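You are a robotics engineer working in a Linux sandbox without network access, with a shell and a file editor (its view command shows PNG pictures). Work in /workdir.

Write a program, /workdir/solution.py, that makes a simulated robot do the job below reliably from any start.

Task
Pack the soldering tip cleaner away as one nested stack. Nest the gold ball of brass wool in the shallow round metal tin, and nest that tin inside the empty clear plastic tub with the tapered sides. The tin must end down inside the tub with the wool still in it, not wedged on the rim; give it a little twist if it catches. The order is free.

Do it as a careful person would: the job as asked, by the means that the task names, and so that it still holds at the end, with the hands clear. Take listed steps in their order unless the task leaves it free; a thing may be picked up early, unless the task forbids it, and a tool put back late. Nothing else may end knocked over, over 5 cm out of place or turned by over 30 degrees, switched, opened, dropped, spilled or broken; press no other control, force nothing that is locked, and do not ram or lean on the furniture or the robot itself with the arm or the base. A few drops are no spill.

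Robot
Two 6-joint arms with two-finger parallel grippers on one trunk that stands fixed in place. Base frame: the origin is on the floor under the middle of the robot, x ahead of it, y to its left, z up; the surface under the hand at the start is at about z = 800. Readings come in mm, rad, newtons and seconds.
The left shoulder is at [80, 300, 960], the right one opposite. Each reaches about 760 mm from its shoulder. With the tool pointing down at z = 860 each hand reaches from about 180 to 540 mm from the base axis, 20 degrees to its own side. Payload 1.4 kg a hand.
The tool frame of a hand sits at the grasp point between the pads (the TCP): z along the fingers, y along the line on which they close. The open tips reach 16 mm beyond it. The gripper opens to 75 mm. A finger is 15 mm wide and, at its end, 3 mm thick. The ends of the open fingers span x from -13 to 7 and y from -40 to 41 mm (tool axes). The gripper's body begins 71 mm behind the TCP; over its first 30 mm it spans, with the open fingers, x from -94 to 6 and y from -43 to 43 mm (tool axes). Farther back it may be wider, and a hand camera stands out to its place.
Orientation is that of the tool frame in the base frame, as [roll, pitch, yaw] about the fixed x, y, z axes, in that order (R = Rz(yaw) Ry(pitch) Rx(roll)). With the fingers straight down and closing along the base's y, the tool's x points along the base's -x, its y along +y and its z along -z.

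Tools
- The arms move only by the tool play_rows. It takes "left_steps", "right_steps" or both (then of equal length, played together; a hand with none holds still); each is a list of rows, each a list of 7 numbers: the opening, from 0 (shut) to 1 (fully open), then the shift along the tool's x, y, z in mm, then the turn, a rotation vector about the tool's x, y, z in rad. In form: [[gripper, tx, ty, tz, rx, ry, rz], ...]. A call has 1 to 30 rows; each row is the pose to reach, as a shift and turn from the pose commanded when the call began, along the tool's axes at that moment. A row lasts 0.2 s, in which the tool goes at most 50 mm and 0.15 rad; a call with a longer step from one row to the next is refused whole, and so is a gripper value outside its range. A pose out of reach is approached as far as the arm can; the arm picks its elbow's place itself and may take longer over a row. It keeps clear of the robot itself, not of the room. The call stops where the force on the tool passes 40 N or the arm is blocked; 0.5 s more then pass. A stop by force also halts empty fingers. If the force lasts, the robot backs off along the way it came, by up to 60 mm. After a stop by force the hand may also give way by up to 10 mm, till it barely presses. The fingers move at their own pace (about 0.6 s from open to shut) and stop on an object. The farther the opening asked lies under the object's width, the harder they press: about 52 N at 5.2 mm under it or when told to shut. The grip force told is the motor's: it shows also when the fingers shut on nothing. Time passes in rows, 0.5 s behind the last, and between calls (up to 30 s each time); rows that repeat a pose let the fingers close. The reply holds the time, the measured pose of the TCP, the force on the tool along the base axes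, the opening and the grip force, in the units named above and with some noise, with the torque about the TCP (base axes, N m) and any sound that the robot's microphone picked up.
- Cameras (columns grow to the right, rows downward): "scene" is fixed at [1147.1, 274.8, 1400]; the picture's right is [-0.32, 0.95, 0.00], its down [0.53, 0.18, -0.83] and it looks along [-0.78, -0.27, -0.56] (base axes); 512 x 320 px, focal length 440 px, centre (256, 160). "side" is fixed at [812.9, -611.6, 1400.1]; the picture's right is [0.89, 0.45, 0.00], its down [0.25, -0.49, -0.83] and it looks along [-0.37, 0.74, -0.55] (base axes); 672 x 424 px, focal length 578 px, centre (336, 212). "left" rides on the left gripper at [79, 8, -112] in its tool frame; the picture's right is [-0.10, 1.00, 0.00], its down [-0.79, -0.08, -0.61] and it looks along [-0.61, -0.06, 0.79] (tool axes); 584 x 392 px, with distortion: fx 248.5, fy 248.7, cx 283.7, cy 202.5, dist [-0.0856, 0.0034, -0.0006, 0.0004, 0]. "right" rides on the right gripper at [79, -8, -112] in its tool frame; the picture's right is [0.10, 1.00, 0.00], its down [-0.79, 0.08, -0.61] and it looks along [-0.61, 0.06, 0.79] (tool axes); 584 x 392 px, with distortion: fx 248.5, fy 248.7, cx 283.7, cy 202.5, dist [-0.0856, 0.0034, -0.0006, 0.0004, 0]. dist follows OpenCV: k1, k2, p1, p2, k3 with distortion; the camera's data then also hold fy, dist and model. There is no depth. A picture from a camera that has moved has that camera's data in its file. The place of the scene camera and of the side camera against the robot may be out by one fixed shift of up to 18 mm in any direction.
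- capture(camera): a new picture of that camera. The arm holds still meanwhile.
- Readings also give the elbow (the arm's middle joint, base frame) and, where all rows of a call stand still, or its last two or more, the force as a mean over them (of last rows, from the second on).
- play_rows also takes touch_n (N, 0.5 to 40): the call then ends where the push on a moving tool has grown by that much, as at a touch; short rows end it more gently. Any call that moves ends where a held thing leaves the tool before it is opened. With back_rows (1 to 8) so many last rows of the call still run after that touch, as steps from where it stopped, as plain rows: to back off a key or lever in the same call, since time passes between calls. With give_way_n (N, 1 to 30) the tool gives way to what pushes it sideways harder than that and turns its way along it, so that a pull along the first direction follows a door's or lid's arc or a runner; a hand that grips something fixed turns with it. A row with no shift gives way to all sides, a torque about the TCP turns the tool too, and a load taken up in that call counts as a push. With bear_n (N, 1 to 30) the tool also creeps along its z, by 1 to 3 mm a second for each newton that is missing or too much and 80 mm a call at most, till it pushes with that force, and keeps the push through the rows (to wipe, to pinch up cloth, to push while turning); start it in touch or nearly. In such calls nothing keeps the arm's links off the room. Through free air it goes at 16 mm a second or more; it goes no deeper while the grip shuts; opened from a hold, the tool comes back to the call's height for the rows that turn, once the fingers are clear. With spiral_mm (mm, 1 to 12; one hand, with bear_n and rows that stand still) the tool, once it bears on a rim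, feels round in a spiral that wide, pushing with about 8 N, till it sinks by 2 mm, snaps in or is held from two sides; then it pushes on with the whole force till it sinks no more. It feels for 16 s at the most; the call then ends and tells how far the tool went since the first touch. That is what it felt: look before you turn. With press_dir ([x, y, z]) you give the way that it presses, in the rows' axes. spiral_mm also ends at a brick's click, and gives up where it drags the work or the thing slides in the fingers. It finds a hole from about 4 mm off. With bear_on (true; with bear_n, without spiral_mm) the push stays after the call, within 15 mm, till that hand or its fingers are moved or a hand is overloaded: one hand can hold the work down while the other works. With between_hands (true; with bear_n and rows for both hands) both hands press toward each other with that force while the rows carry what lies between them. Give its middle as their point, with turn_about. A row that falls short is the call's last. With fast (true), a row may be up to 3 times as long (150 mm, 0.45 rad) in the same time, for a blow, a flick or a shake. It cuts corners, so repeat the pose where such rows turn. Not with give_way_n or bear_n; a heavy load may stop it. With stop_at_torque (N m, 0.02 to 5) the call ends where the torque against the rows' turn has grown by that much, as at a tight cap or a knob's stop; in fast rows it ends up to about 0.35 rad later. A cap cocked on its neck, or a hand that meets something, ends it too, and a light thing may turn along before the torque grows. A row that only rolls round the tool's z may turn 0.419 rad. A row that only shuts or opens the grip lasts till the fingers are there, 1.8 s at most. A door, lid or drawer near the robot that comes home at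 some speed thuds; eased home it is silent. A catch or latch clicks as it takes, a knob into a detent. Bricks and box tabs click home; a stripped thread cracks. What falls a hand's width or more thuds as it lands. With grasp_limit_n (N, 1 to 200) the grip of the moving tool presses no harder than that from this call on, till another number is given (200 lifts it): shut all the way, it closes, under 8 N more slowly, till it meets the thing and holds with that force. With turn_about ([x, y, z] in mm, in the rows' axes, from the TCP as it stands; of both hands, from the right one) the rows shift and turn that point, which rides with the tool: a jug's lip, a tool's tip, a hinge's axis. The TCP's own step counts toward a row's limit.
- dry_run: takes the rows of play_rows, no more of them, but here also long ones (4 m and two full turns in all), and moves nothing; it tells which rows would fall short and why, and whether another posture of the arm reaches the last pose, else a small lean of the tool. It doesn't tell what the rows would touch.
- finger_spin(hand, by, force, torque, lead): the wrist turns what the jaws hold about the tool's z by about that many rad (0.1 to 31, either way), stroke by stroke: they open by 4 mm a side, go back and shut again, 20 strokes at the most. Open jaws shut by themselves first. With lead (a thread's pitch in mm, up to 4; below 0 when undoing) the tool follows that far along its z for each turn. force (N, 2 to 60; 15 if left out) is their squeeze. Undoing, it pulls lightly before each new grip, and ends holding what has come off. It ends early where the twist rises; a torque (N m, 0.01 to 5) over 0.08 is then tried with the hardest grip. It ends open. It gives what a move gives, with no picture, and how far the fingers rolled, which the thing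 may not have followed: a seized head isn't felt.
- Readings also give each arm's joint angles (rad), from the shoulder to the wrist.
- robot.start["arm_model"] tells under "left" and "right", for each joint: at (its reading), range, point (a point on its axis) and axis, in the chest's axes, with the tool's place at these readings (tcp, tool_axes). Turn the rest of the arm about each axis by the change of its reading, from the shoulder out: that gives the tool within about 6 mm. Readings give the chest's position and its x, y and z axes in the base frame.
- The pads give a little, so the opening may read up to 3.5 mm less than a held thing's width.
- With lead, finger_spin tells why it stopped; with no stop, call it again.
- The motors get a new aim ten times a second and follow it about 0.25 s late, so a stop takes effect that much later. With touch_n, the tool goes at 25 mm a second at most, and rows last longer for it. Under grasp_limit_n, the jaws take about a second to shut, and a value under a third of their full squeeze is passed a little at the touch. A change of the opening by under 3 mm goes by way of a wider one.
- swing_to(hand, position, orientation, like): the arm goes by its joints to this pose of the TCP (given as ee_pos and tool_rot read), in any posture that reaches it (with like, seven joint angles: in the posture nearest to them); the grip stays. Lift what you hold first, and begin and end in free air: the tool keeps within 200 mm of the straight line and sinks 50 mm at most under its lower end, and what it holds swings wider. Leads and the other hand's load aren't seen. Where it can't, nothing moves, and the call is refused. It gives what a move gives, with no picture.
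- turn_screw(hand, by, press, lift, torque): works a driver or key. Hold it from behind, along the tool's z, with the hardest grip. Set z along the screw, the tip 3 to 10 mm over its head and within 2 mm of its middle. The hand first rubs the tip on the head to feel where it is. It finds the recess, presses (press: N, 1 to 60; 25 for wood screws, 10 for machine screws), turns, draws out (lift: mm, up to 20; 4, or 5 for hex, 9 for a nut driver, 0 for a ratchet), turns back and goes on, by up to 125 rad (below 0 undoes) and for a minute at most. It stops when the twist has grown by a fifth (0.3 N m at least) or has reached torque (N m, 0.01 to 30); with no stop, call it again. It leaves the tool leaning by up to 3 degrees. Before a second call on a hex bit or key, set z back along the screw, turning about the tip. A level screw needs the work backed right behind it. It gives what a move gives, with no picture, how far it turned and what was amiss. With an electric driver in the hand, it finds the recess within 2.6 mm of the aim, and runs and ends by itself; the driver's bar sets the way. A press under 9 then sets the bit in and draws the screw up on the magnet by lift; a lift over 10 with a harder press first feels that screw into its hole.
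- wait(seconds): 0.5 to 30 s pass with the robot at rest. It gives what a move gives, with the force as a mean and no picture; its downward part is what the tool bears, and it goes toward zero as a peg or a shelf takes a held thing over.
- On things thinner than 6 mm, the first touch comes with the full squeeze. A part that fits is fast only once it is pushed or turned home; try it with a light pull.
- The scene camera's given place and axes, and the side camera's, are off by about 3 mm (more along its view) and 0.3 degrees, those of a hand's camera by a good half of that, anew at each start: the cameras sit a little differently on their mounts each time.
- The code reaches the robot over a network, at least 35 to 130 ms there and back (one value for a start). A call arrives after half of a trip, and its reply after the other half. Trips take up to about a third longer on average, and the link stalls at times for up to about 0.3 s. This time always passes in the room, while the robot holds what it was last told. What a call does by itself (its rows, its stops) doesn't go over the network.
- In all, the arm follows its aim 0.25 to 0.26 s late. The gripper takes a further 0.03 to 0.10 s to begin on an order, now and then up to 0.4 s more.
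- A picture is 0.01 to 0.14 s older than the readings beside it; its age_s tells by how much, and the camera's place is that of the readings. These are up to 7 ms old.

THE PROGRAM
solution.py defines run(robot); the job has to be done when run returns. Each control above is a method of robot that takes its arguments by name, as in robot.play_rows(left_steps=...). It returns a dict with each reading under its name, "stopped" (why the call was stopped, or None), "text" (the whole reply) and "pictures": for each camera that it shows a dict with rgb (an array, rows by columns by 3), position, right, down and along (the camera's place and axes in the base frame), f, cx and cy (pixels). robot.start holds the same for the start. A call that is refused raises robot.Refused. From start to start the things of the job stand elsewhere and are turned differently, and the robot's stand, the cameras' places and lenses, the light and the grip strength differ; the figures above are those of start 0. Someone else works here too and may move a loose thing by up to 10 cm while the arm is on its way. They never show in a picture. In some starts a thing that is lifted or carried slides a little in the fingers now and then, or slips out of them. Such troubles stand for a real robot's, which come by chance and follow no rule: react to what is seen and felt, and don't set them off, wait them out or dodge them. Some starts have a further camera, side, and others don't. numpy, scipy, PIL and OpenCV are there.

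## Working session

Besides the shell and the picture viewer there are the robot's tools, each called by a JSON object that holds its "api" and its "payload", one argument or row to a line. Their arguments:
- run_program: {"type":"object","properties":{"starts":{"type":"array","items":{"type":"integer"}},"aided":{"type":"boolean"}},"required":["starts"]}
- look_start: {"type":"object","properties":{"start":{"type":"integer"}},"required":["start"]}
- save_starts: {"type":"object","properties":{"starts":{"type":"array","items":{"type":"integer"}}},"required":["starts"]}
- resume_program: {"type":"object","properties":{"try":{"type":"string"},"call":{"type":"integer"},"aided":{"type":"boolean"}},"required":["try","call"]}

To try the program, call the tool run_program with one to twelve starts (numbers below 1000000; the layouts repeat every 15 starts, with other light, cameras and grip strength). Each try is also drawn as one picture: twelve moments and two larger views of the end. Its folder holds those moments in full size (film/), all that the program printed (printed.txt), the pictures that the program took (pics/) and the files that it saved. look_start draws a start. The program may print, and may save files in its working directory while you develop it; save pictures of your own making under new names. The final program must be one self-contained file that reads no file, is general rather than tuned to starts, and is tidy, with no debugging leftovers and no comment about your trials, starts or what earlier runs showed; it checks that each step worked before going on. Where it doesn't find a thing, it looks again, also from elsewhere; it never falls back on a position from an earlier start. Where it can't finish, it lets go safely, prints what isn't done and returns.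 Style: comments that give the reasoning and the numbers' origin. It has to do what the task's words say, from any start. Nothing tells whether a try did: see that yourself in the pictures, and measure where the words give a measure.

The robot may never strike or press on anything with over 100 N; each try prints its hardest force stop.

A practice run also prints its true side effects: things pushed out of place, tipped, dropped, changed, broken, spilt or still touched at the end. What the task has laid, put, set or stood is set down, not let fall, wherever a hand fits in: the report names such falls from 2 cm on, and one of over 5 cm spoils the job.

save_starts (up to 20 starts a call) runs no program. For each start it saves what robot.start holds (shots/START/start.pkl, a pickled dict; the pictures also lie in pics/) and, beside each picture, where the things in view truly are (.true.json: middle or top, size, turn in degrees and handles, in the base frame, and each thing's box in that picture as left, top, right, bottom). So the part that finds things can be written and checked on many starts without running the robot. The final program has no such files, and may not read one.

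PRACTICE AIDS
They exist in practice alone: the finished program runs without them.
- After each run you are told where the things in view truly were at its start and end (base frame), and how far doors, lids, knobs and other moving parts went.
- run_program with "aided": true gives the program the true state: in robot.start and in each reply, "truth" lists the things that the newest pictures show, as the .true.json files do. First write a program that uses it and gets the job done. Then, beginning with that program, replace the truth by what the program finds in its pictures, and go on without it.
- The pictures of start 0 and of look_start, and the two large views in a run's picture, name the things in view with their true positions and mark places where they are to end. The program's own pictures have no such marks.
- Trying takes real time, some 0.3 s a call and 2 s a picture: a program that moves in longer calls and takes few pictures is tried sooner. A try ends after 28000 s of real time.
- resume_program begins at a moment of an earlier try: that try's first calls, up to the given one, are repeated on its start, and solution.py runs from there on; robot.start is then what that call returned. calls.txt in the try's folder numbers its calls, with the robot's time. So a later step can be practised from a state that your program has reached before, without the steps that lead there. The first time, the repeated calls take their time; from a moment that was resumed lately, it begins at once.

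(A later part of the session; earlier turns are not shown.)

View /workdir/v/scene0.png

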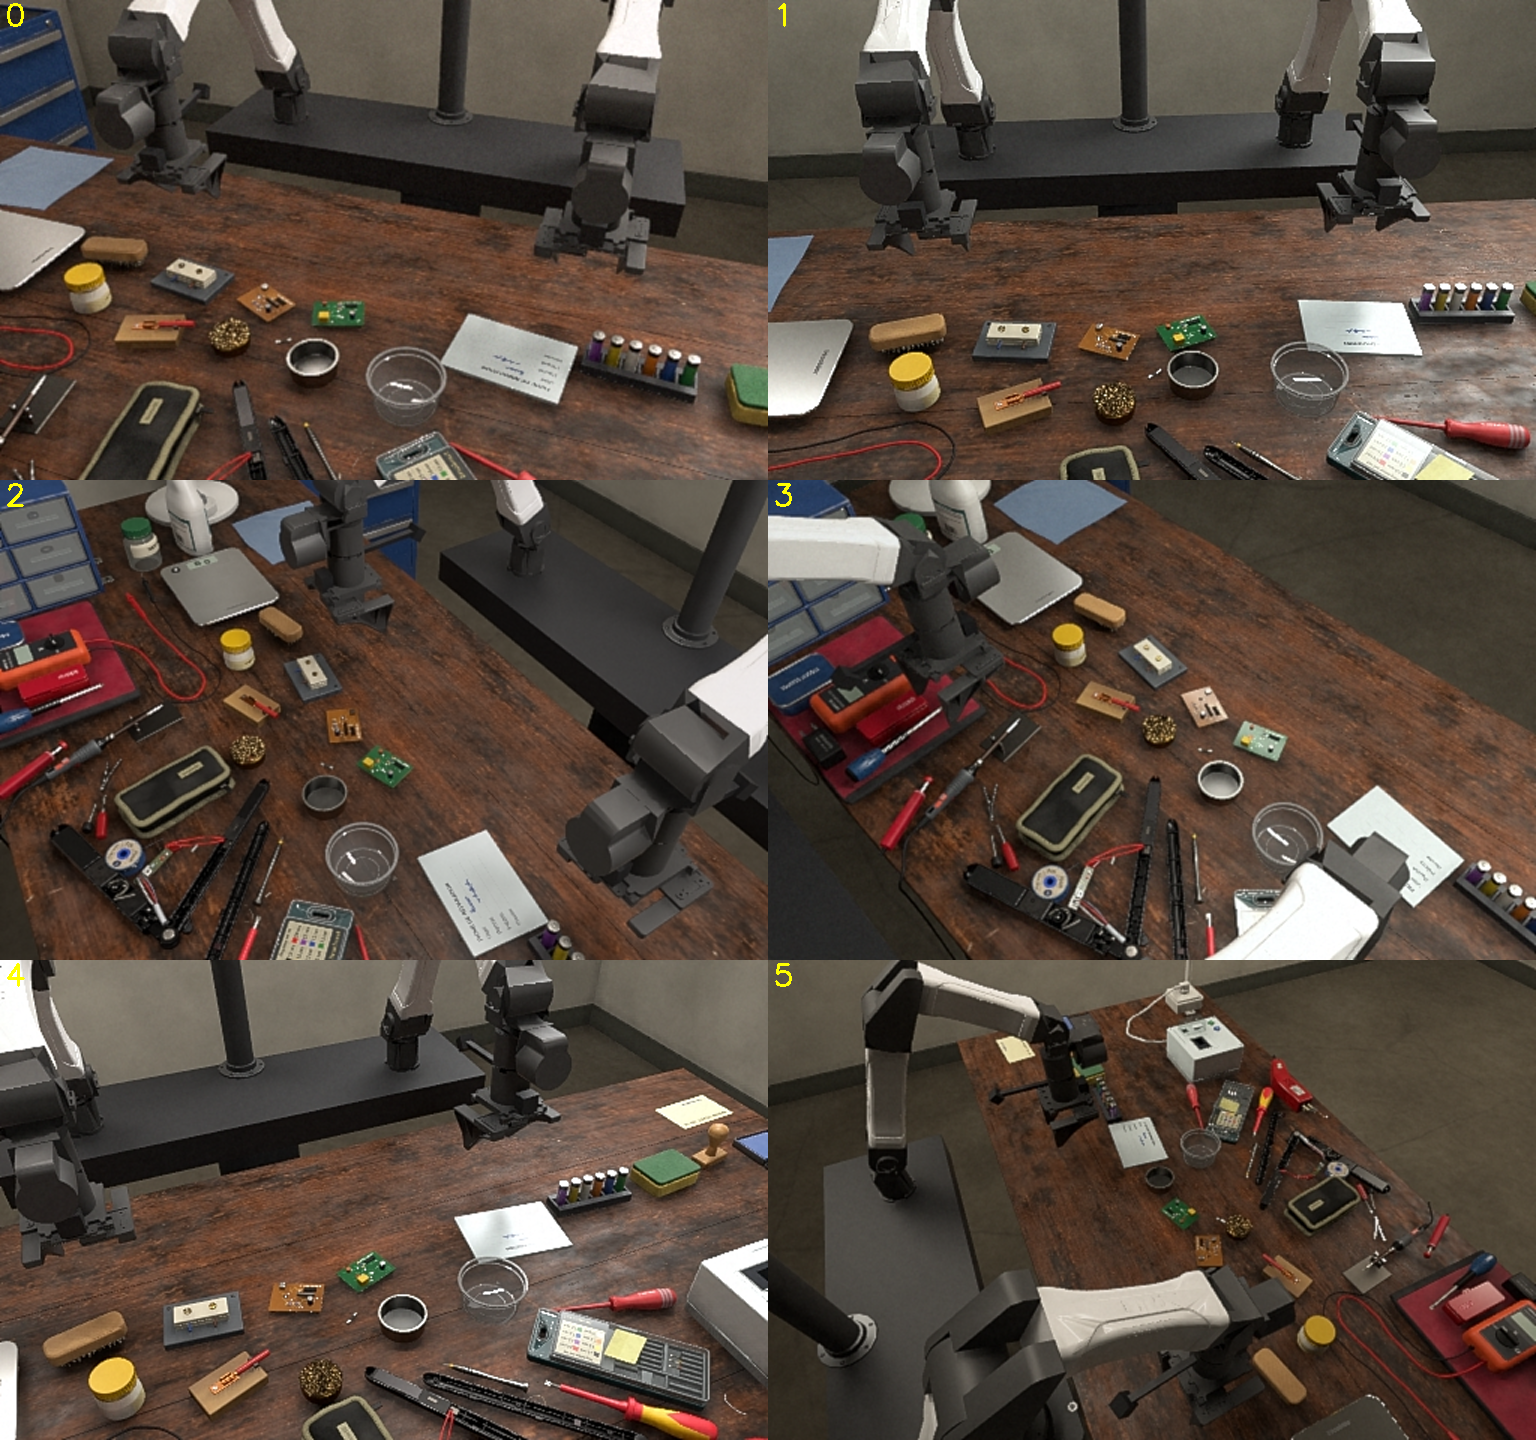

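View /workdir/v/scene1.png

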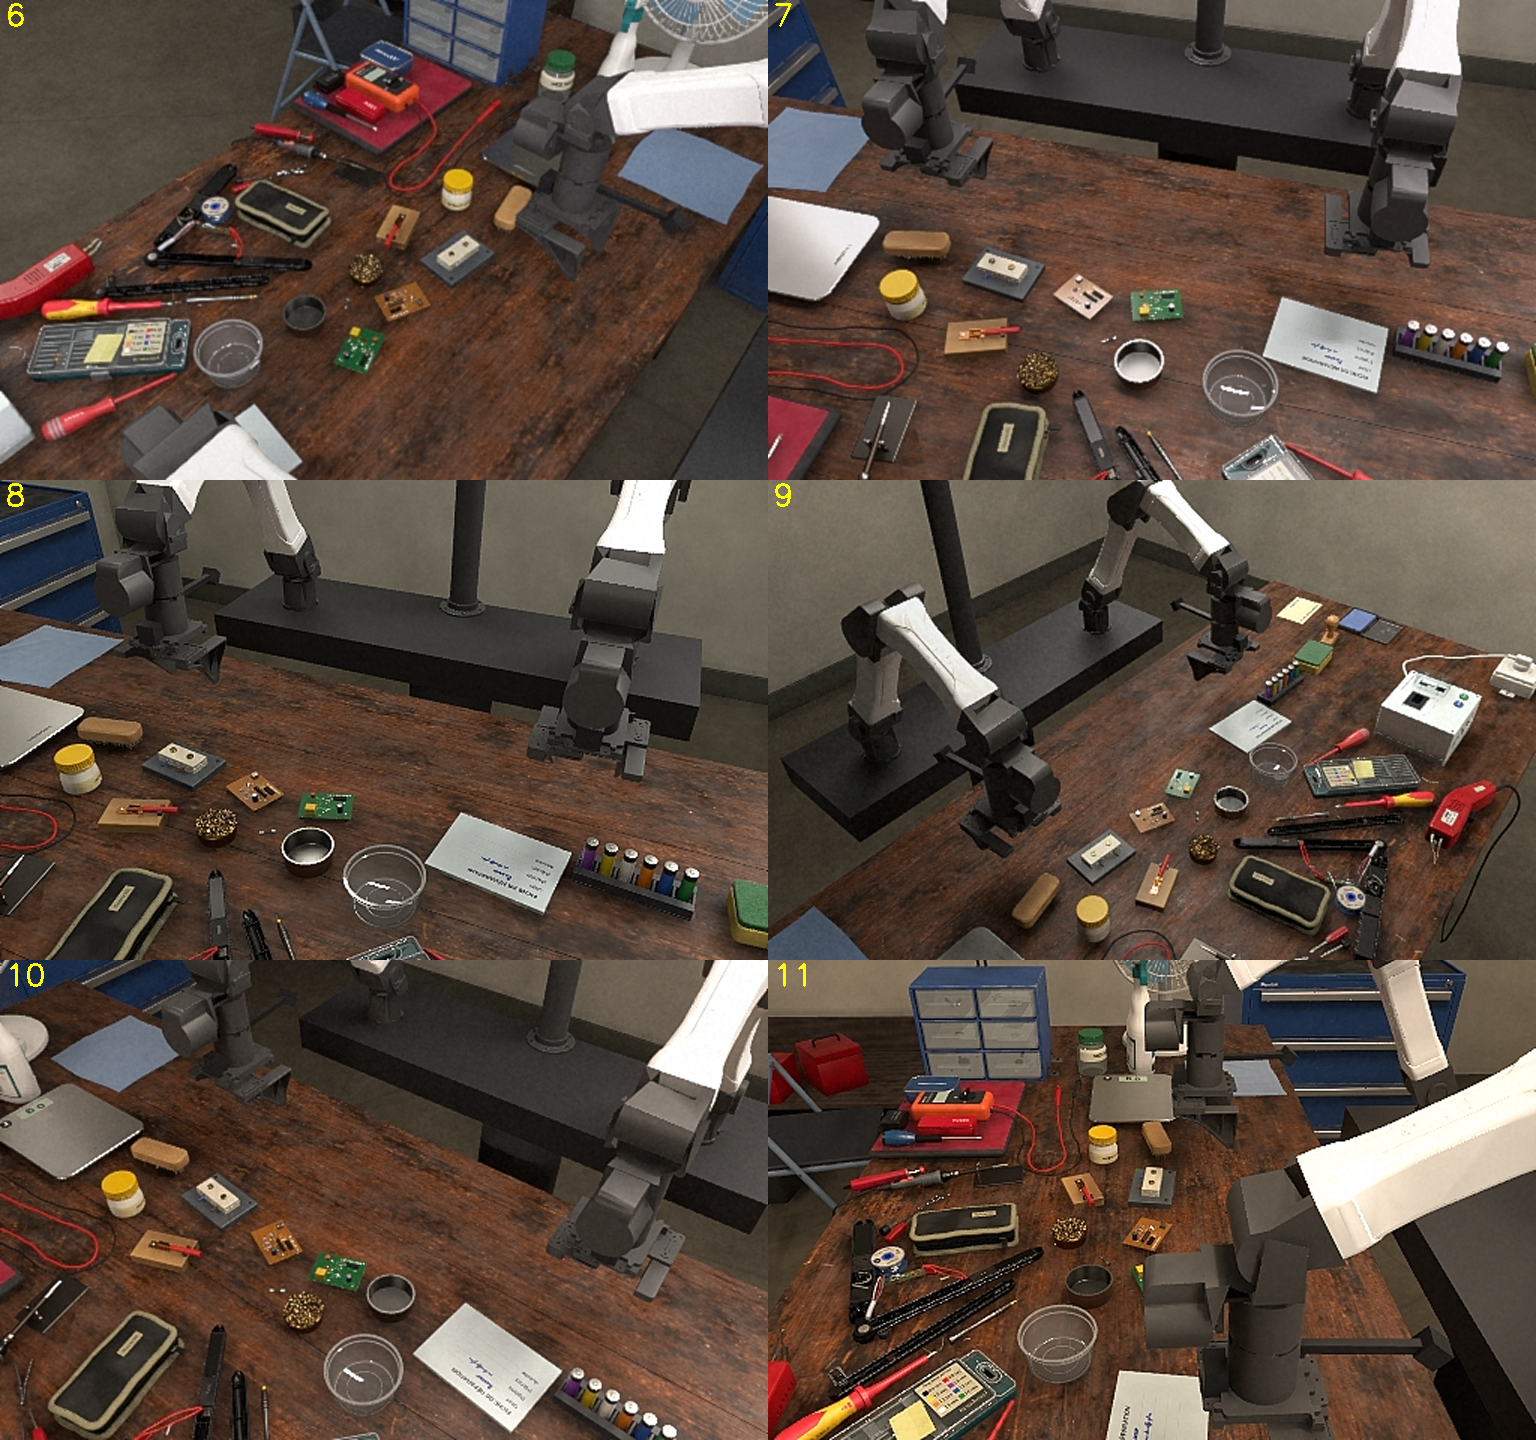

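```bash
cd /workdir; cat > common.py <<'E'
import pickle,json,glob,numpy as np,cv2
NAMES=['brass wool','tip cleaner tin','plastic tub']
def load(i):
    s=pickle.load(open(f'shots/{i}/start.pkl','rb'))
    th={}
    for f in glob.glob(f'shots/{i}/pics/*.true.json'):
        for t in json.load(open(f))['things']:
            th.setdefault(t['name'],t)
    return s,th
def proj(p,P):
    P=np.asarray(P,float)-np.asarray(p['position'])
    z=P@np.asarray(p['along']); x=P@np.asarray(p['right'])/z; y=P@np.asarray(p['down'])/z
    if p.get('dist') is not None:
        k1,k2,p1,p2,k3=p['dist']; r2=x*x+y*y; g=1+k1*r2+k2*r2*r2+k3*r2**3
        x,y=x*g+2*p1*x*y+p2*(r2+2*x*x), y*g+p1*(r2+2*y*y)+2*p2*x*y
    return np.stack([p['f']*x+p['cx'],p.get('fy',p['f'])*y+p['cy']],-1)
E
python3 -c "
from common import *
rows=[]
for i in [0,1,3,4,8,11]:
    s,th=load(i); r=[]
    for c in ['side','scene']:
      p=s['pictures'][c]
      for n in NAMES:
        u=proj(p,th[n]['centre']); 
        h=40 if c=='side' else 32
        im=cv2.getRectSubPix(p['rgb'][:,:,::-1].copy(),(2*h,2*h),tuple(map(float,u)))
        r.append(cv2.resize(im,(250,250),interpolation=cv2.INTER_CUBIC))
    rows.append(np.hstack(r))
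cv2.imwrite('v/z.png',np.vstack(rows))
for i in range(20):
    s,th=load(i); print(i,[(c,p['f'],p.get('dist'),p['rgb'].shape) for c,p in s['pictures'].items() if c!='right'])
"
```

```text
0 [('scene', 439.6, None, (320, 512, 3)), ('left', 248.5, array([-0.0856,  0.0034, -0.0006,  0.0004,  0.    ]), (392, 584, 3)), ('side', 577.6, None, (424, 672, 3))]
1 [('scene', 439.6, None, (320, 512, 3)), ('left', 248.5, array([-0.0856,  0.0034, -0.0006,  0.0004,  0.    ]), (392, 584, 3)), ('side', 582.5, None, (424, 672, 3))]
2 [('scene', 439.6, None, (320, 512, 3)), ('left', 248.5, array([-0.0856,  0.0034, -0.0006,  0.0004,  0.    ]), (392, 584, 3)), ('side', 538.5, None, (424, 672, 3))]
3 [('scene', 439.6, None, (320, 512, 3)), ('left', 248.5, array([-0.0856,  0.0034, -0.0006,  0.0004,  0.    ]), (392, 584, 3)), ('side', 582.5, None, (424, 672, 3))]
4 [('scene', 433.8, None, (320, 512, 3)), ('left', 248.5, array([-0.0856,  0.0034, -0.0006,  0.0004,  0.    ]), (392, 584, 3)), ('side', 582.5, None, (424, 672, 3))]
5 [('scene', 304.6, None, (320, 512, 3)), ('left', 248.5, array([-0.0856,  0.0034, -0.0006,  0.0004,  0.    ]), (392, 584, 3)), ('side', 582.5, None, (424, 672, 3))]
6 [('scene', 439.6, None, (320, 512, 3)), ('left', 248.5, array([-0.0856,  0.0034, -0.0006,  0.0004,  0.    ]), (392, 584, 3)), ('side', 582.5, None, (424, 672, 3))]
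7 [('scene', 439.6, None, (320, 512, 3)), ('left', 248.5, array([-0.0856,  0.0034, -0.0006,  0.0004,  0.    ]), (392, 584, 3)), ('side', 414.7, None, (424, 672, 3))]
8 [('scene', 439.6, None, (320, 512, 3)), ('left', 248.5, array([-0.0856,  0.0034, -0.0006,  0.0004,  0.    ]), (392, 584, 3)), ('side', 582.5, None, (424, 672, 3))]
9 [('scene', 439.6, None, (320, 512, 3)), ('left', 248.5, array([-0.0856,  0.0034, -0.0006,  0.0004,  0.    ]), (392, 584, 3)), ('side', 582.5, None, (424, 672, 3))]
10 [('scene', 439.6, None, (320, 512, 3)), ('left', 248.5, array([-0.0856,  0.0034, -0.0006,  0.0004,  0.    ]), (392, 584, 3)), ('side', 426.7, None, (424, 672, 3))]
11 [('scene', 439.6, None, (320, 512, 3)), ('left', 248.5, array([-0.0856,  0.0034, -0.0006,  0.0004,  0.    ]), (392, 584, 3)), ('side', 572.4, None, (424, 672, 3))]
12 [('scene', 439.6, None, (320, 512, 3)), ('left', 248.5, array([-0.0856,  0.0034, -0.0006,  0.0004,  0.    ]), (392, 584, 3)), ('side', 574.8, None, (424, 672, 3))]
13 [('scene', 439.6, None, (320, 512, 3)), ('left', 248.5, array([-0.0856,  0.0034, -0.0006,  0.0004,  0.    ]), (392, 584, 3)), ('side', 582.5, None, (424, 672, 3))]
14 [('scene', 439.6, None, (320, 512, 3)), ('left', 248.5, array([-0.0856,  0.0034, -0.0006,  0.0004,  0.    ]), (392, 584, 3)), ('side', 582.5, None, (424, 672, 3))]
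15 [('scene', 439.6, None, (320, 512, 3)), ('left', 248.5, array([-0.0856,  0.0034, -0.0006,  0.0004,  0.    ]), (392, 584, 3)), ('side', 582.5, None, (424, 672, 3))]
16 [('scene', 439.6, None, (320, 512, 3)), ('left', 248.5, array([-0.0856,  0.0034, -0.0006,  0.0004,  0.    ]), (392, 584, 3)), ('side', 582.5, None, (424, 672, 3))]
17 [('scene', 439.6, None, (320, 512, 3)), ('left', 248.5, array([-0.0856,  0.0034, -0.0006,  0.0004,  0.    ]), (392, 584, 3)), ('side', 566.1, None, (424, 672, 3))]
18 [('scene', 439.6, None, (320, 512, 3)), ('left', 248.5, array([-0.0856,  0.0034, -0.0006,  0.0004,  0.    ]), (392, 584, 3)), ('side', 555.9, None, (424, 672, 3))]
19 [('scene', 439.6, None, (320, 512, 3)), ('left', 248.5, array([-0.0856,  0.0034, -0.0006,  0.0004,  0.    ]), (392, 584, 3)), ('side', 562.6, None, (424, 672, 3))]
```

View /workdir/v/z.png

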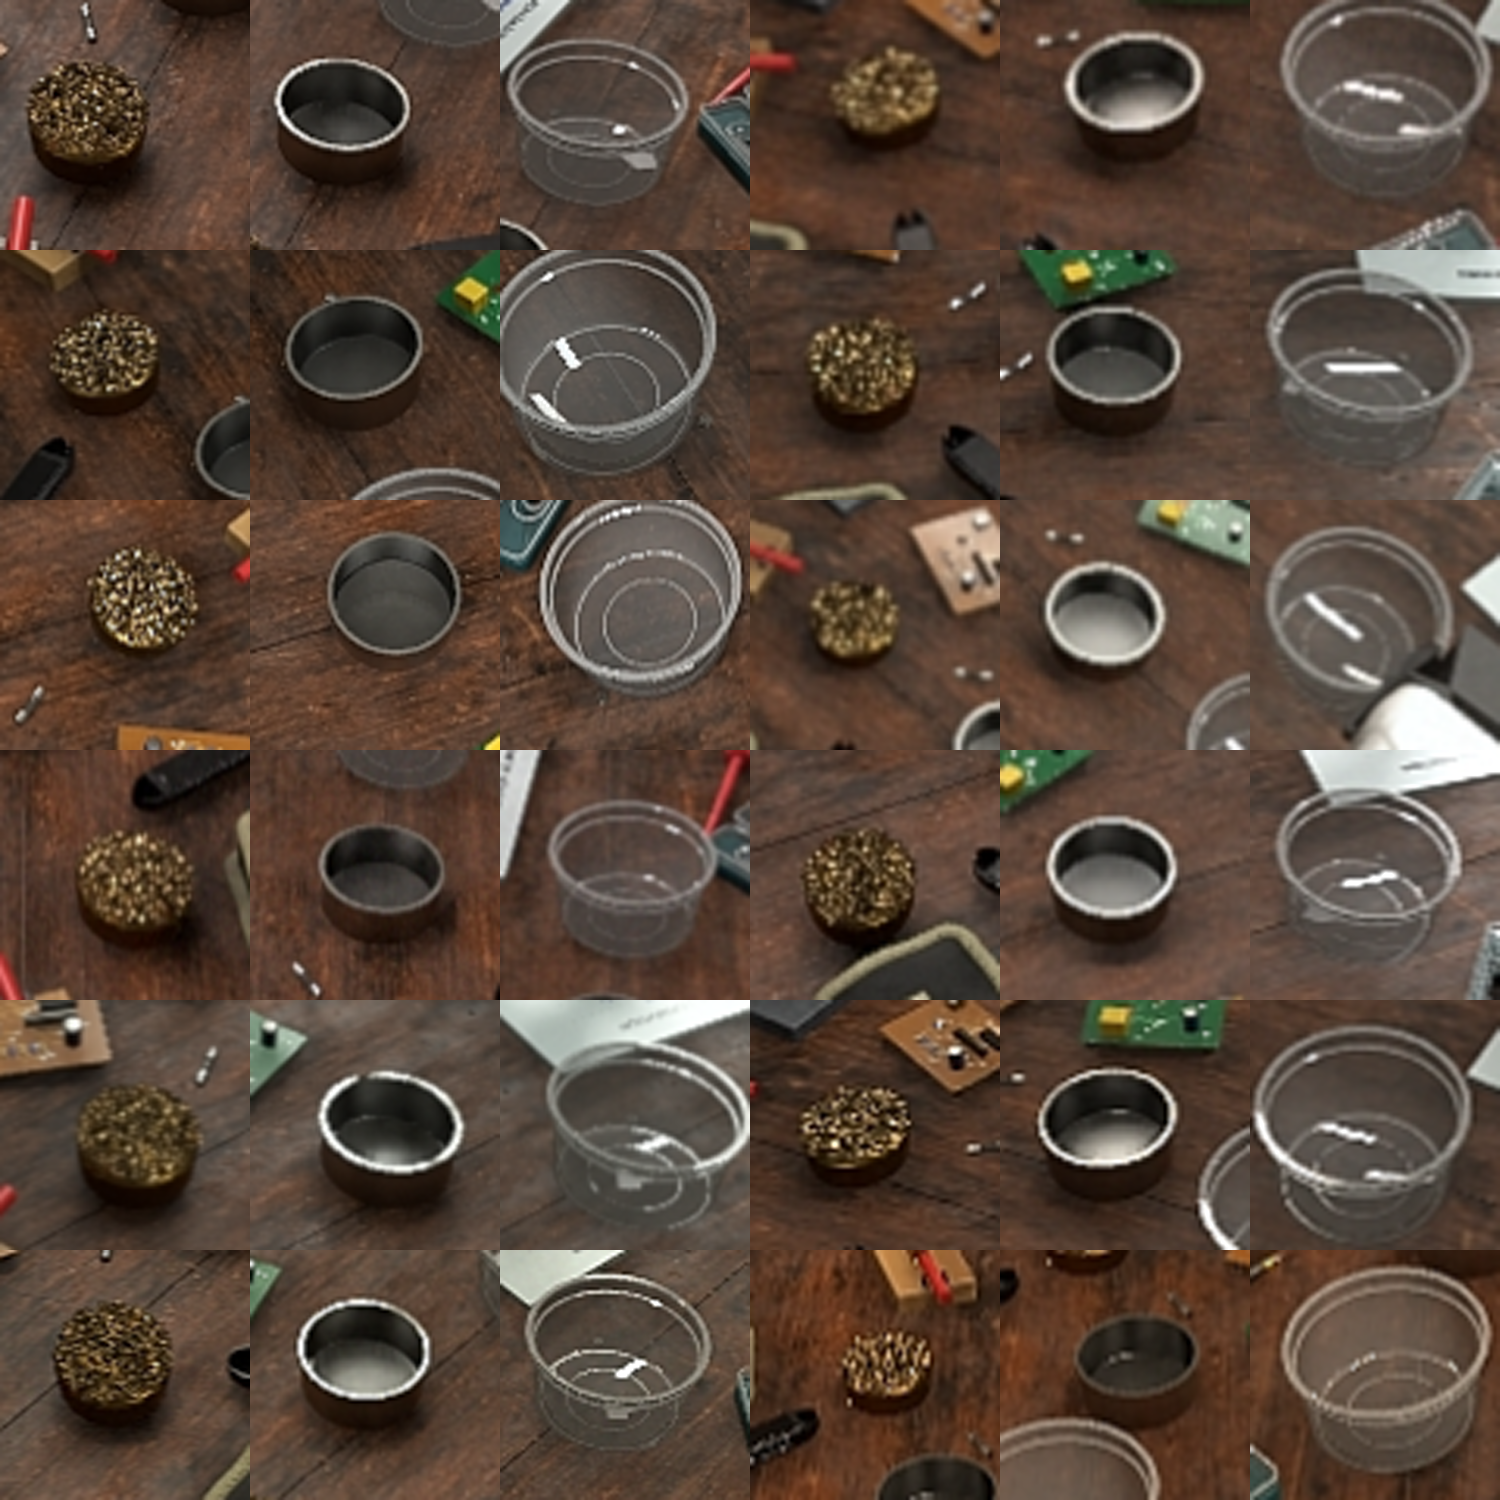

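```bash
cd /workdir; cat > kin.py <<'E'
import numpy as np
from scipy.spatial.transform import Rotation as Rot
from scipy.optimize import least_squares
class Kin:
    def __init__(s,m,chest=(0,0,960)):
        s.at=np.array(m['at']); s.rng=np.array(m['range']); s.pt=np.array(m['point'])+chest; s.ax=np.array(m['axis'])
        s.tcp=np.array(m['tcp'])+chest; s.R=Rot.from_matrix(np.array(m['tool_axes']).T).as_matrix()
        s.free=[i for i in range(7) if s.rng[i,1]>s.rng[i,0]]
    def fk(s,q):
        p=s.tcp.copy();R=s.R.copy()
        for i in reversed(s.free):
            r=Rot.from_rotvec(s.ax[i]/np.linalg.norm(s.ax[i])*(q[i]-s.at[i])).as_matrix()
            p=s.pt[i]+r@(p-s.pt[i]);R=r@R
        return p,R
    def ik(s,p,R,q0=None):
        q0=s.at if q0 is None else q0
        def f(x):
            q=np.zeros(7);q[s.free]=x
            a,B=s.fk(q); return np.r_[a-p,200*Rot.from_matrix(B@R.T).as_rotvec()]
        r=least_squares(f,np.clip(q0[s.free],s.rng[s.free,0]+1e-3,s.rng[s.free,1]-1e-3),bounds=(s.rng[s.free,0],s.rng[s.free,1]))
        q=np.zeros(7);q[s.free]=r.x
        return q,np.linalg.norm(r.fun)
def toolR(az,tilt,roll=0):
    return (Rot.from_euler('z',az)*Rot.from_euler('y',-tilt)*Rot.from_euler('xyz',[np.pi,0,np.pi])*Rot.from_euler('z',roll)).as_matrix()
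E
python3 -c "
from common import *; from kin import *
s,th=load(0); K=Kin(s['arm_model']['left'])
print(toolR(0,0.5))
for r in [480,520,560,600,620,640,660,680,700,720]:
  o=[]
  for z in [820,850,900]:
    for t in range(0,80):
        q,e=K.ik(np.array([60+r,300,z]),toolR(0,np.radians(t)))
        if e<0.5 and q[3]>0.45: break
    o.append((z,t,q[[1,3,4]].round(2).tolist()))
  print(r,o)
"
cat > solution.py <<'E'
import numpy as np, pickle
from scipy.spatial.transform import Rotation as Rot
def toolR(az,tilt,roll=0):
    return (Rot.from_euler('z',az)*Rot.from_euler('y',-tilt)*Rot.from_euler('xyz',[np.pi,0,np.pi])*Rot.from_euler('z',roll)).as_matrix()
class B:
    def __init__(s,robot):
        s.r=robot; s.last=robot.start; s.log=[]; s.grip={'left':1,'right':1}
    def pose(s,h):
        return np.array(s.last[h+'_ee_pos']),Rot.from_euler('xyz',s.last[h+'_tool_rot']).as_matrix()
    def move(s,h,p,R,g=None,step=30,**kw):
        if g is not None: s.grip[h]=g
        p0,R0=s.pose(h); d=R0.T@(np.array(p)-p0); w=Rot.from_matrix(R0.T@R).as_rotvec()
        n=int(max(1,np.ceil(np.linalg.norm(d)/step),np.ceil(np.linalg.norm(w)/0.12)))
        rows=[[s.grip[h],*(d*k/n),*(w*k/n)] for k in range(1,n+1)]
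        rows+= [rows[-1]]
        s.last=s.r.play_rows(**{h+'_steps':[list(map(float,r)) for r in rows]},**kw)
        p1,R1=s.pose(h)
        print(h,'t',s.last['time'],'err',(p1-p).round(1),np.degrees(Rot.from_matrix(R1@R.T).as_rotvec()).round(2),'F',s.last[h+'_force'],s.last['stopped'],list(s.last.get('pictures',{})))
    def cap(s,c):
        r=s.r.capture(camera=c); s.log.append(r); return r
def run(robot):
    b=B(robot)
    print({k:v for k,v in robot.start.items() if k in('truth',)})
    b.move('left',[450,120,960],toolR(-0.4,0.0))
    print(b.last['text']); print(b.last.keys())
    r=b.cap('left'); print(r['text'],r.keys())
    for i in range(3): b.move('left',[450,120,960],toolR(-0.4,0.0))
    b.cap('left')
    b.move('right',[450,-120,960],toolR(0.4,0.0))
    b.cap('right')
    # look at the left fingers
    b.move('left',[450,60,930],toolR(0,0.0))
    b.move('right',[400,-130,960],toolR(np.pi/2,0.5))
    b.cap('right'); b.cap('left')
    b.move('left',[450,60,930],toolR(-np.pi/2,0.0))
    b.cap('right'); b.cap('left')
    b.move('left',[450,60,930],toolR(-np.pi/2,0.0),g=0.0)
    b.cap('right'); b.cap('left')
    b.move('right',[400,-300,960],toolR(0,0))
    b.move('left',[600,40,920],toolR(-0.45,0.75),g=1)
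    b.cap('left'); b.cap('scene'); b.cap('side')
    print(robot.dry_run(left_steps=[[1,0,0,100,0,0,0]])['text'])
    pickle.dump(b.log,open('log.pkl','wb'))
E
```

```text
[[-8.77582562e-01  4.87601724e-17  4.79425539e-01]
 [ 1.22464680e-16  1.00000000e+00  1.22464680e-16]
 [-4.79425539e-01  1.66185563e-16 -8.77582562e-01]]
480 [(820, 1, [1.22, 0.55, 1.35]), (850, 2, [1.2, 0.47, 1.44]), (900, 6, [1.09, 0.48, 1.47])]
520 [(820, 10, [1.24, 0.49, 1.23]), (850, 12, [1.17, 0.53, 1.24]), (900, 16, [1.05, 0.55, 1.26])]
560 [(820, 20, [1.21, 0.57, 1.01]), (850, 21, [1.18, 0.51, 1.09]), (900, 25, [1.06, 0.56, 1.09])]
600 [(820, 29, [1.24, 0.55, 0.85]), (850, 30, [1.21, 0.49, 0.92]), (900, 33, [1.14, 0.45, 0.97])]
620 [(820, 33, [1.3, 0.46, 0.81]), (850, 35, [1.2, 0.54, 0.79]), (900, 38, [1.12, 0.52, 0.84])]
640 [(820, 38, [1.3, 0.49, 0.69]), (850, 40, [1.21, 0.56, 0.67]), (900, 43, [1.12, 0.56, 0.7])]
660 [(820, 43, [1.32, 0.48, 0.58]), (850, 44, [1.28, 0.46, 0.63]), (900, 47, [1.19, 0.48, 0.66])]
680 [(820, 49, [1.32, 0.55, 0.42]), (850, 50, [1.27, 0.55, 0.45]), (900, 52, [1.21, 0.48, 0.54])]
700 [(820, 54, [1.38, 0.48, 0.34]), (850, 55, [1.32, 0.49, 0.37]), (900, 58, [1.22, 0.54, 0.37])]
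720 [(820, 61, [1.41, 0.52, 0.15]), (850, 61, [1.37, 0.46, 0.24]), (900, 64, [1.26, 0.54, 0.23])]
```

{"api": "run_program", "payload": {
  "starts": [0],
  "aided": true
}}

```text
start 0: the program ran to its end; ended at 21 s after 24 calls; force stops 0; side effects: none; picture: runs/002_start0/film.png
truly, at the start (base frame, mm): brass wool middle [623.0, -120.0, 813.0], turned -136.0 degrees; tip cleaner tin middle [630.0, 0.0, 812.0], turned -90.0 degrees; plastic tub middle [642.0, 123.0, 824.0], turned -137.0 degrees; rechargeable battery middle [508.0, 326.0, 828.0], turned -15.0 degrees; rechargeable battery middle [510.0, 348.0, 828.0], turned -38.0 degrees; cross-head terminal screw middle [523.0, -256.0, 828.0], turned to 0.0 degrees (shut 0.0, open 340.0); rechargeable battery middle [511.0, 369.0, 828.0], turned -61.0 degrees; cleaning brush middle [515.0, -380.0, 817.0], turned -78.0 degrees; stripped wire middle [531.0, -257.0, 817.0], turned -7.0 degrees; rechargeable battery middle [513.0, 391.0, 828.0], turned -84.0 degrees; terminal block middle [525.0, -240.0, 813.0], turned -97.0 degrees; battery rack middle [512.0, 380.0, 808.0], turned -94.0 degrees; slotted terminal screw middle [527.0, -224.0, 828.0], turned to 0.0 degrees (shut 0.0, open 340.0); repair form pad middle [529.0, 226.0, 803.0], turned -97.0 degrees; rechargeable battery middle [514.0, 412.0, 828.0], turned -107.0 degrees; stripped wire middle [535.0, -225.0, 817.0], turned -7.0 degrees
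truly, at the end (base frame, mm): brass wool middle [623.0, -120.0, 813.0], turned -136.0 degrees; tip cleaner tin middle [630.0, 0.0, 812.0], turned -90.0 degrees; plastic tub middle [642.0, 123.0, 824.0], turned -137.0 degrees; lamp driver board middle [525.0, -10.0, 809.0], turned -71.0 degrees; sooted glass fuse middle [596.0, -58.0, 803.0], turned -55.0 degrees; small nut middle [613.0, 154.0, 801.0], turned -80.0 degrees; precision screwdriver middle [744.0, 59.0, 805.0], turned -134.0 degrees; cross-head terminal screw middle [523.0, -256.0, 828.0], turned to 0.0 degrees (shut 0.0, open 340.0); radio board middle [535.0, -115.0, 809.0], turned -114.0 degrees; slotted terminal screw middle [527.0, -224.0, 828.0], turned to 0.0 degrees (shut 0.0, open 340.0); cleaning brush middle [515.0, -380.0, 817.0], turned -78.0 degrees; stripped wire middle [531.0, -257.0, 817.0], turned -7.0 degrees; terminal block middle [525.0, -240.0, 813.0], turned -97.0 degrees; pouch zip middle [742.0, -87.0, 817.0], slid to 0.0 (shut 0.0, open 110.0); stripped wire middle [535.0, -225.0, 817.0], turned -7.0 degrees; hair straightener middle [787.0, 11.0, 808.0], turned -142.0 degrees
truly, parts that move: cross-head terminal screw turns from 0 (shut) to 340 (open) degrees: 0 at the start, 0 to 0 on the way, 0 at the end; slotted terminal screw turns from 0 (shut) to 340 (open) degrees: 0 at the start, 0 to 0 on the way, 0 at the end; pouch zip slides from 0 (shut) to 110 (open) mm: 0 at the start, 0 to 0 on the way, 0 at the end
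ne []
time: 2.0
left_ee_pos: [443.7, 138.6, 954.4]
left_tool_rot: [-3.14, 0.014, 2.782]
left_force: [-9.2, 3.9, -3.0]
left_torque: [-0.03, -0.03, 0.05]
left_gripper_width: 75.0
left_grasp_force: 0.1
left_joint angles: [0.394, 0.803, 0.0, 0.799, 1.525, 1.569, 0.033]
left_elbow: [254.0, 219.0, 1143.0]
left hand out of reach, approached as far as the arm can: row 7 (row 7: joint 4 at its end (1 is at the shoulder); short by 21.0 mm and 0.035 rad)
right_ee_pos: [399.1, -303.1, 884.3]
right_tool_rot: [-3.133, 0.009, 3.142]
right_force: [-0.4, -0.7, 0.2]
right_torque: [0.01, -0.01, 0.01]
right_gripper_width: 75.0
right_grasp_force: 0.1
right_joint angles: [-0.003, 0.468, 0.0, 1.628, 1.038, 1.58, -0.005]
right_elbow: [199.1, -301.1, 1196.0]
left joints allow a turn about the tool's z of: [2.094, -2.094]
chest position: [0.0, 0.0, 960.0]
chest axes: [[1.0, 0.0, 0.0], [0.0, 1.0, 0.0], [0.0, 0.0, 1.0]]
dict_keys(['stopped', 'text', 'time', 'left_ee_pos', 'left_tool_rot', 'left_force', 'left_torque', 'left_gripper_width', 'left_grasp_force', 'left_joint angles', 'left_elbow', 'left hand out of reach, approached as far as the arm can', 'right_ee_pos', 'right_tool_rot', 'right_force', 'right_torque', 'right_gripper_width', 'right_grasp_force', 'right_joint angles', 'right_elbow', "left joints allow a turn about the tool's z of", 'chest position', 'chest axes', 'truth', 'pictures'])
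taken dict_keys(['stopped', 'text', 'taken', 'truth', 'pictures'])
left t 2.9 err [-6.2 16.6 -5.5] [-0.31 -0.86  2.03] F [-2.9, 1.9, -0.6] None []
left t 3.6 err [-6.9 15.4 -5.6] [-0.38 -0.84  1.8 ] F [-6.1, 2.8, -2.5] None []
left t 4.6 err [-5.9 13.5 -7.7] [-0.29 -0.81  1.51] F [-6.6, 2.7, -1.9] None []
right t 6.7 err [  5.4 -13.5 -11. ] [ 1.42 -3.32 -2.54] F [-8.5, -2.8, -4.8] None []
left t 8.0 err [-6.1 56.1 18.1] [ -0.33  -0.82 -16.31] F [-10.0, 5.9, -3.1] None []
right t 10.9 err [-11.5  -3.5   2.4] [-1.67  3.3   0.05] F [4.2, 1.5, 0.9] None []
left t 12.3 err [-6.7 44.9 14.1] [-1.26 -0.8  57.71] F [-4.5, 3.8, -1.0] None []
left t 14.0 err [-3.8 24.9  4.4] [-0.92 -0.78 31.7 ] F [-3.8, 2.2, -0.9] None []
right t 17.8 err [-0.3  1.8  2.2] [ 0.67 -0.4   0.61] F [-7.6, -0.5, -3.1] None []
left t 20.2 err [-2.8 -2.3 -7. ] [ 0.37  0.9  -0.9 ] F [11.4, -6.1, 1.4] None []
left hand would fall short: row 1 (row 1: the arm is stretched; short by 11.0 mm and 0.0 rad; no clear posture reaches the last pose from here; it does with the tool turned by [-0.122, -0.227, 0.0] rad about the base axes)
```

```bash
cd /workdir; ls runs/002_start0 runs/002_start0/pics runs/002_start0/film; cat runs/002_start0/calls.txt | cut -c1-150 | head -8; python3 -c "
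import cv2,glob,numpy as np
fs=sorted(f for f in glob.glob('runs/002_start0/pics/*.png') if ('left' in f or 'right' in f) and '000_' not in f); print(fs)
ims=[cv2.imread(f) for f in fs]
ims=[ims[i] for i in (0,2,3,4,5,7,8,9)]
cv2.imwrite('v/a.png',np.vstack([np.hstack(ims[j:j+2]) for j in range(0,8,2)]))"
```

```text
runs/002_start0:
calls.txt
film
film.png
log.pkl
pics
printed.txt
solution.py

runs/002_start0/film:
00_0s.png
01_0s.png
02_7s.png
03_7s.png
04_12s.png
05_12s.png
06_18s.png
07_18s.png
08_20s.png
09_20s.png
10_21s.png
11_21s.png

runs/002_start0/pics:
000_left.json
000_left.png
000_right.json
000_right.png
000_scene.json
000_scene.png
000_side.json
000_side.png
002_left.json
002_left.png
006_left.json
006_left.png
009_right.json
009_right.png
012_right.json
012_right.png
013_left.json
013_left.png
016_right.json
016_right.png
017_left.json
017_left.png
019_right.json
019_right.png
020_left.json
020_left.png
024_left.json
024_left.png
025_scene.json
025_scene.png
026_side.json
026_side.png
1 2.0 s play_rows
2 2.1 s capture
3 2.9 s play_rows
4 3.6 s play_rows
5 4.6 s play_rows
6 4.7 s capture
7 6.7 s play_rows
8 6.8 s capture
['runs/002_start0/pics/002_left.png', 'runs/002_start0/pics/006_left.png', 'runs/002_start0/pics/009_right.png', 'runs/002_start0/pics/012_right.png', 'runs/002_start0/pics/013_left.png', 'runs/002_start0/pics/016_right.png', 'runs/002_start0/pics/017_left.png', 'runs/002_start0/pics/019_right.png', 'runs/002_start0/pics/020_left.png', 'runs/002_start0/pics/024_left.png']
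```

View /workdir/v/a.png

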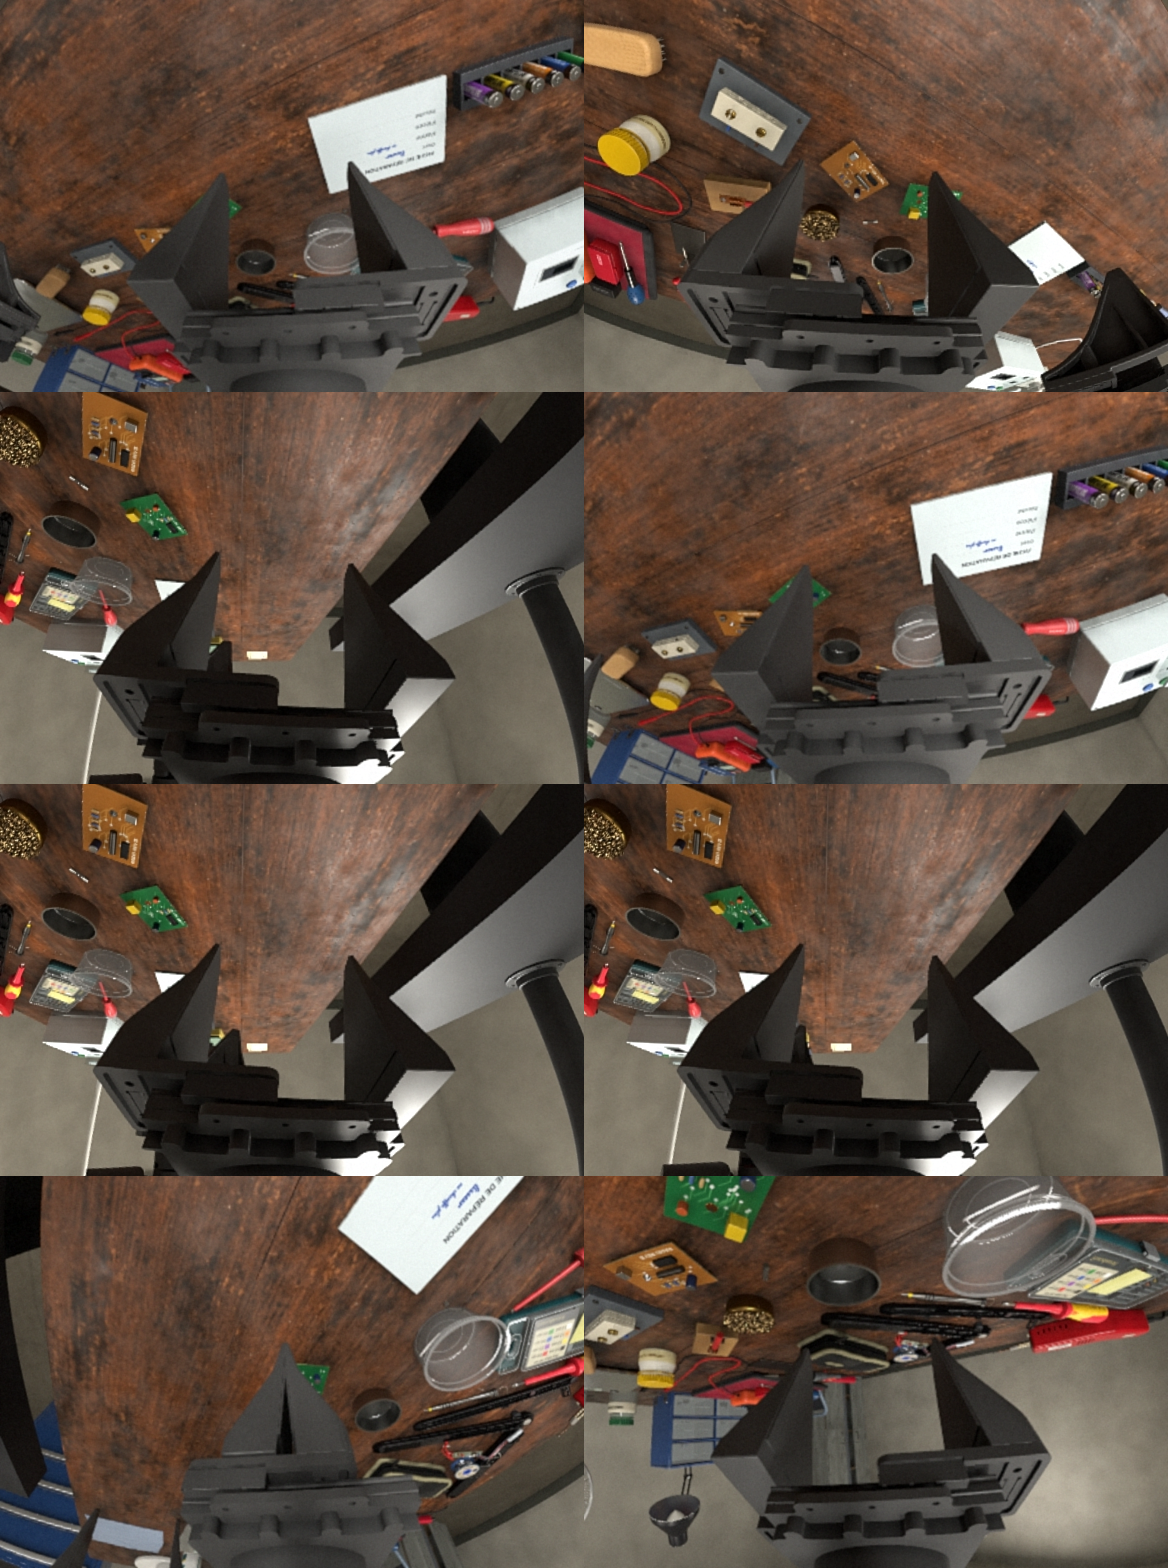

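```bash
cd /workdir; cat >> common.py <<'E'
def circ(c,r,z,n=72):
    a=np.linspace(0,2*np.pi,n,endpoint=False); return np.stack([c[0]+r*np.cos(a),c[1]+r*np.sin(a),np.full(n,z)],-1)
def loadpic(path):
    p=json.load(open(path+'.json')); p['rgb']=cv2.imread(path+'.png')[:,:,::-1].copy()
    for k in ('position','right','down','along'): p[k]=np.array(p[k])
    return p
def draw(im,uv,col,S=1):
    for u in uv:
        if np.all(np.abs(u)<3000): cv2.circle(im,(int(round((u[0]+.5)*S-.5)),int(round((u[1]+.5)*S-.5))),1,col,-1)
E
python3 -c "
from common import *
o=[]
for f in ['024_left','009_right']:
    p=loadpic('runs/002_start0/pics/'+f); S=2
    im=cv2.resize(p['rgb'][:,:,::-1],None,fx=S,fy=S,interpolation=cv2.INTER_CUBIC)
    for c,r,z in [((623,-120),26,826),((630,0),30,825),((630,0),30,800),((642,123),43,847)]:
        draw(im,proj(p,circ(c,r,z)),(0,255,0),S)
    o.append(im[:560])
cv2.imwrite('v/a.png',np.vstack(o))"
python3 - <<'E'
import re
s=open('/workdir/solution.py').read()
s=s[:s.index('def run')]+'''def run(robot):
    b=B(robot)
    L=toolR(0,0.5)
    b.move('left',[480,300,930],L)
    b.move('right',[430,-200,930],toolR(0.5,0.5))
    b.move('right',[420,-70,900],toolR(1.3,0.6))
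    for y in (120,60):
        b.move('left',[440,y+40,880],toolR(-0.2,0.3),g=0)
        b.cap('right')
    b.move('right',[420,-100,930],toolR(1.3,0.6))
    for z in (870,850):
      for g in (0,1):
        b.move('left',[400,30,z],toolR(0,0.1),g=g)
        b.cap('right'); b.cap('left')
    b.cap('side'); b.cap('scene')
    pickle.dump(b.log,open('log.pkl','wb'))
'''
open('/workdir/solution.py','w').write(s)
E
```

```text
(no output)
```

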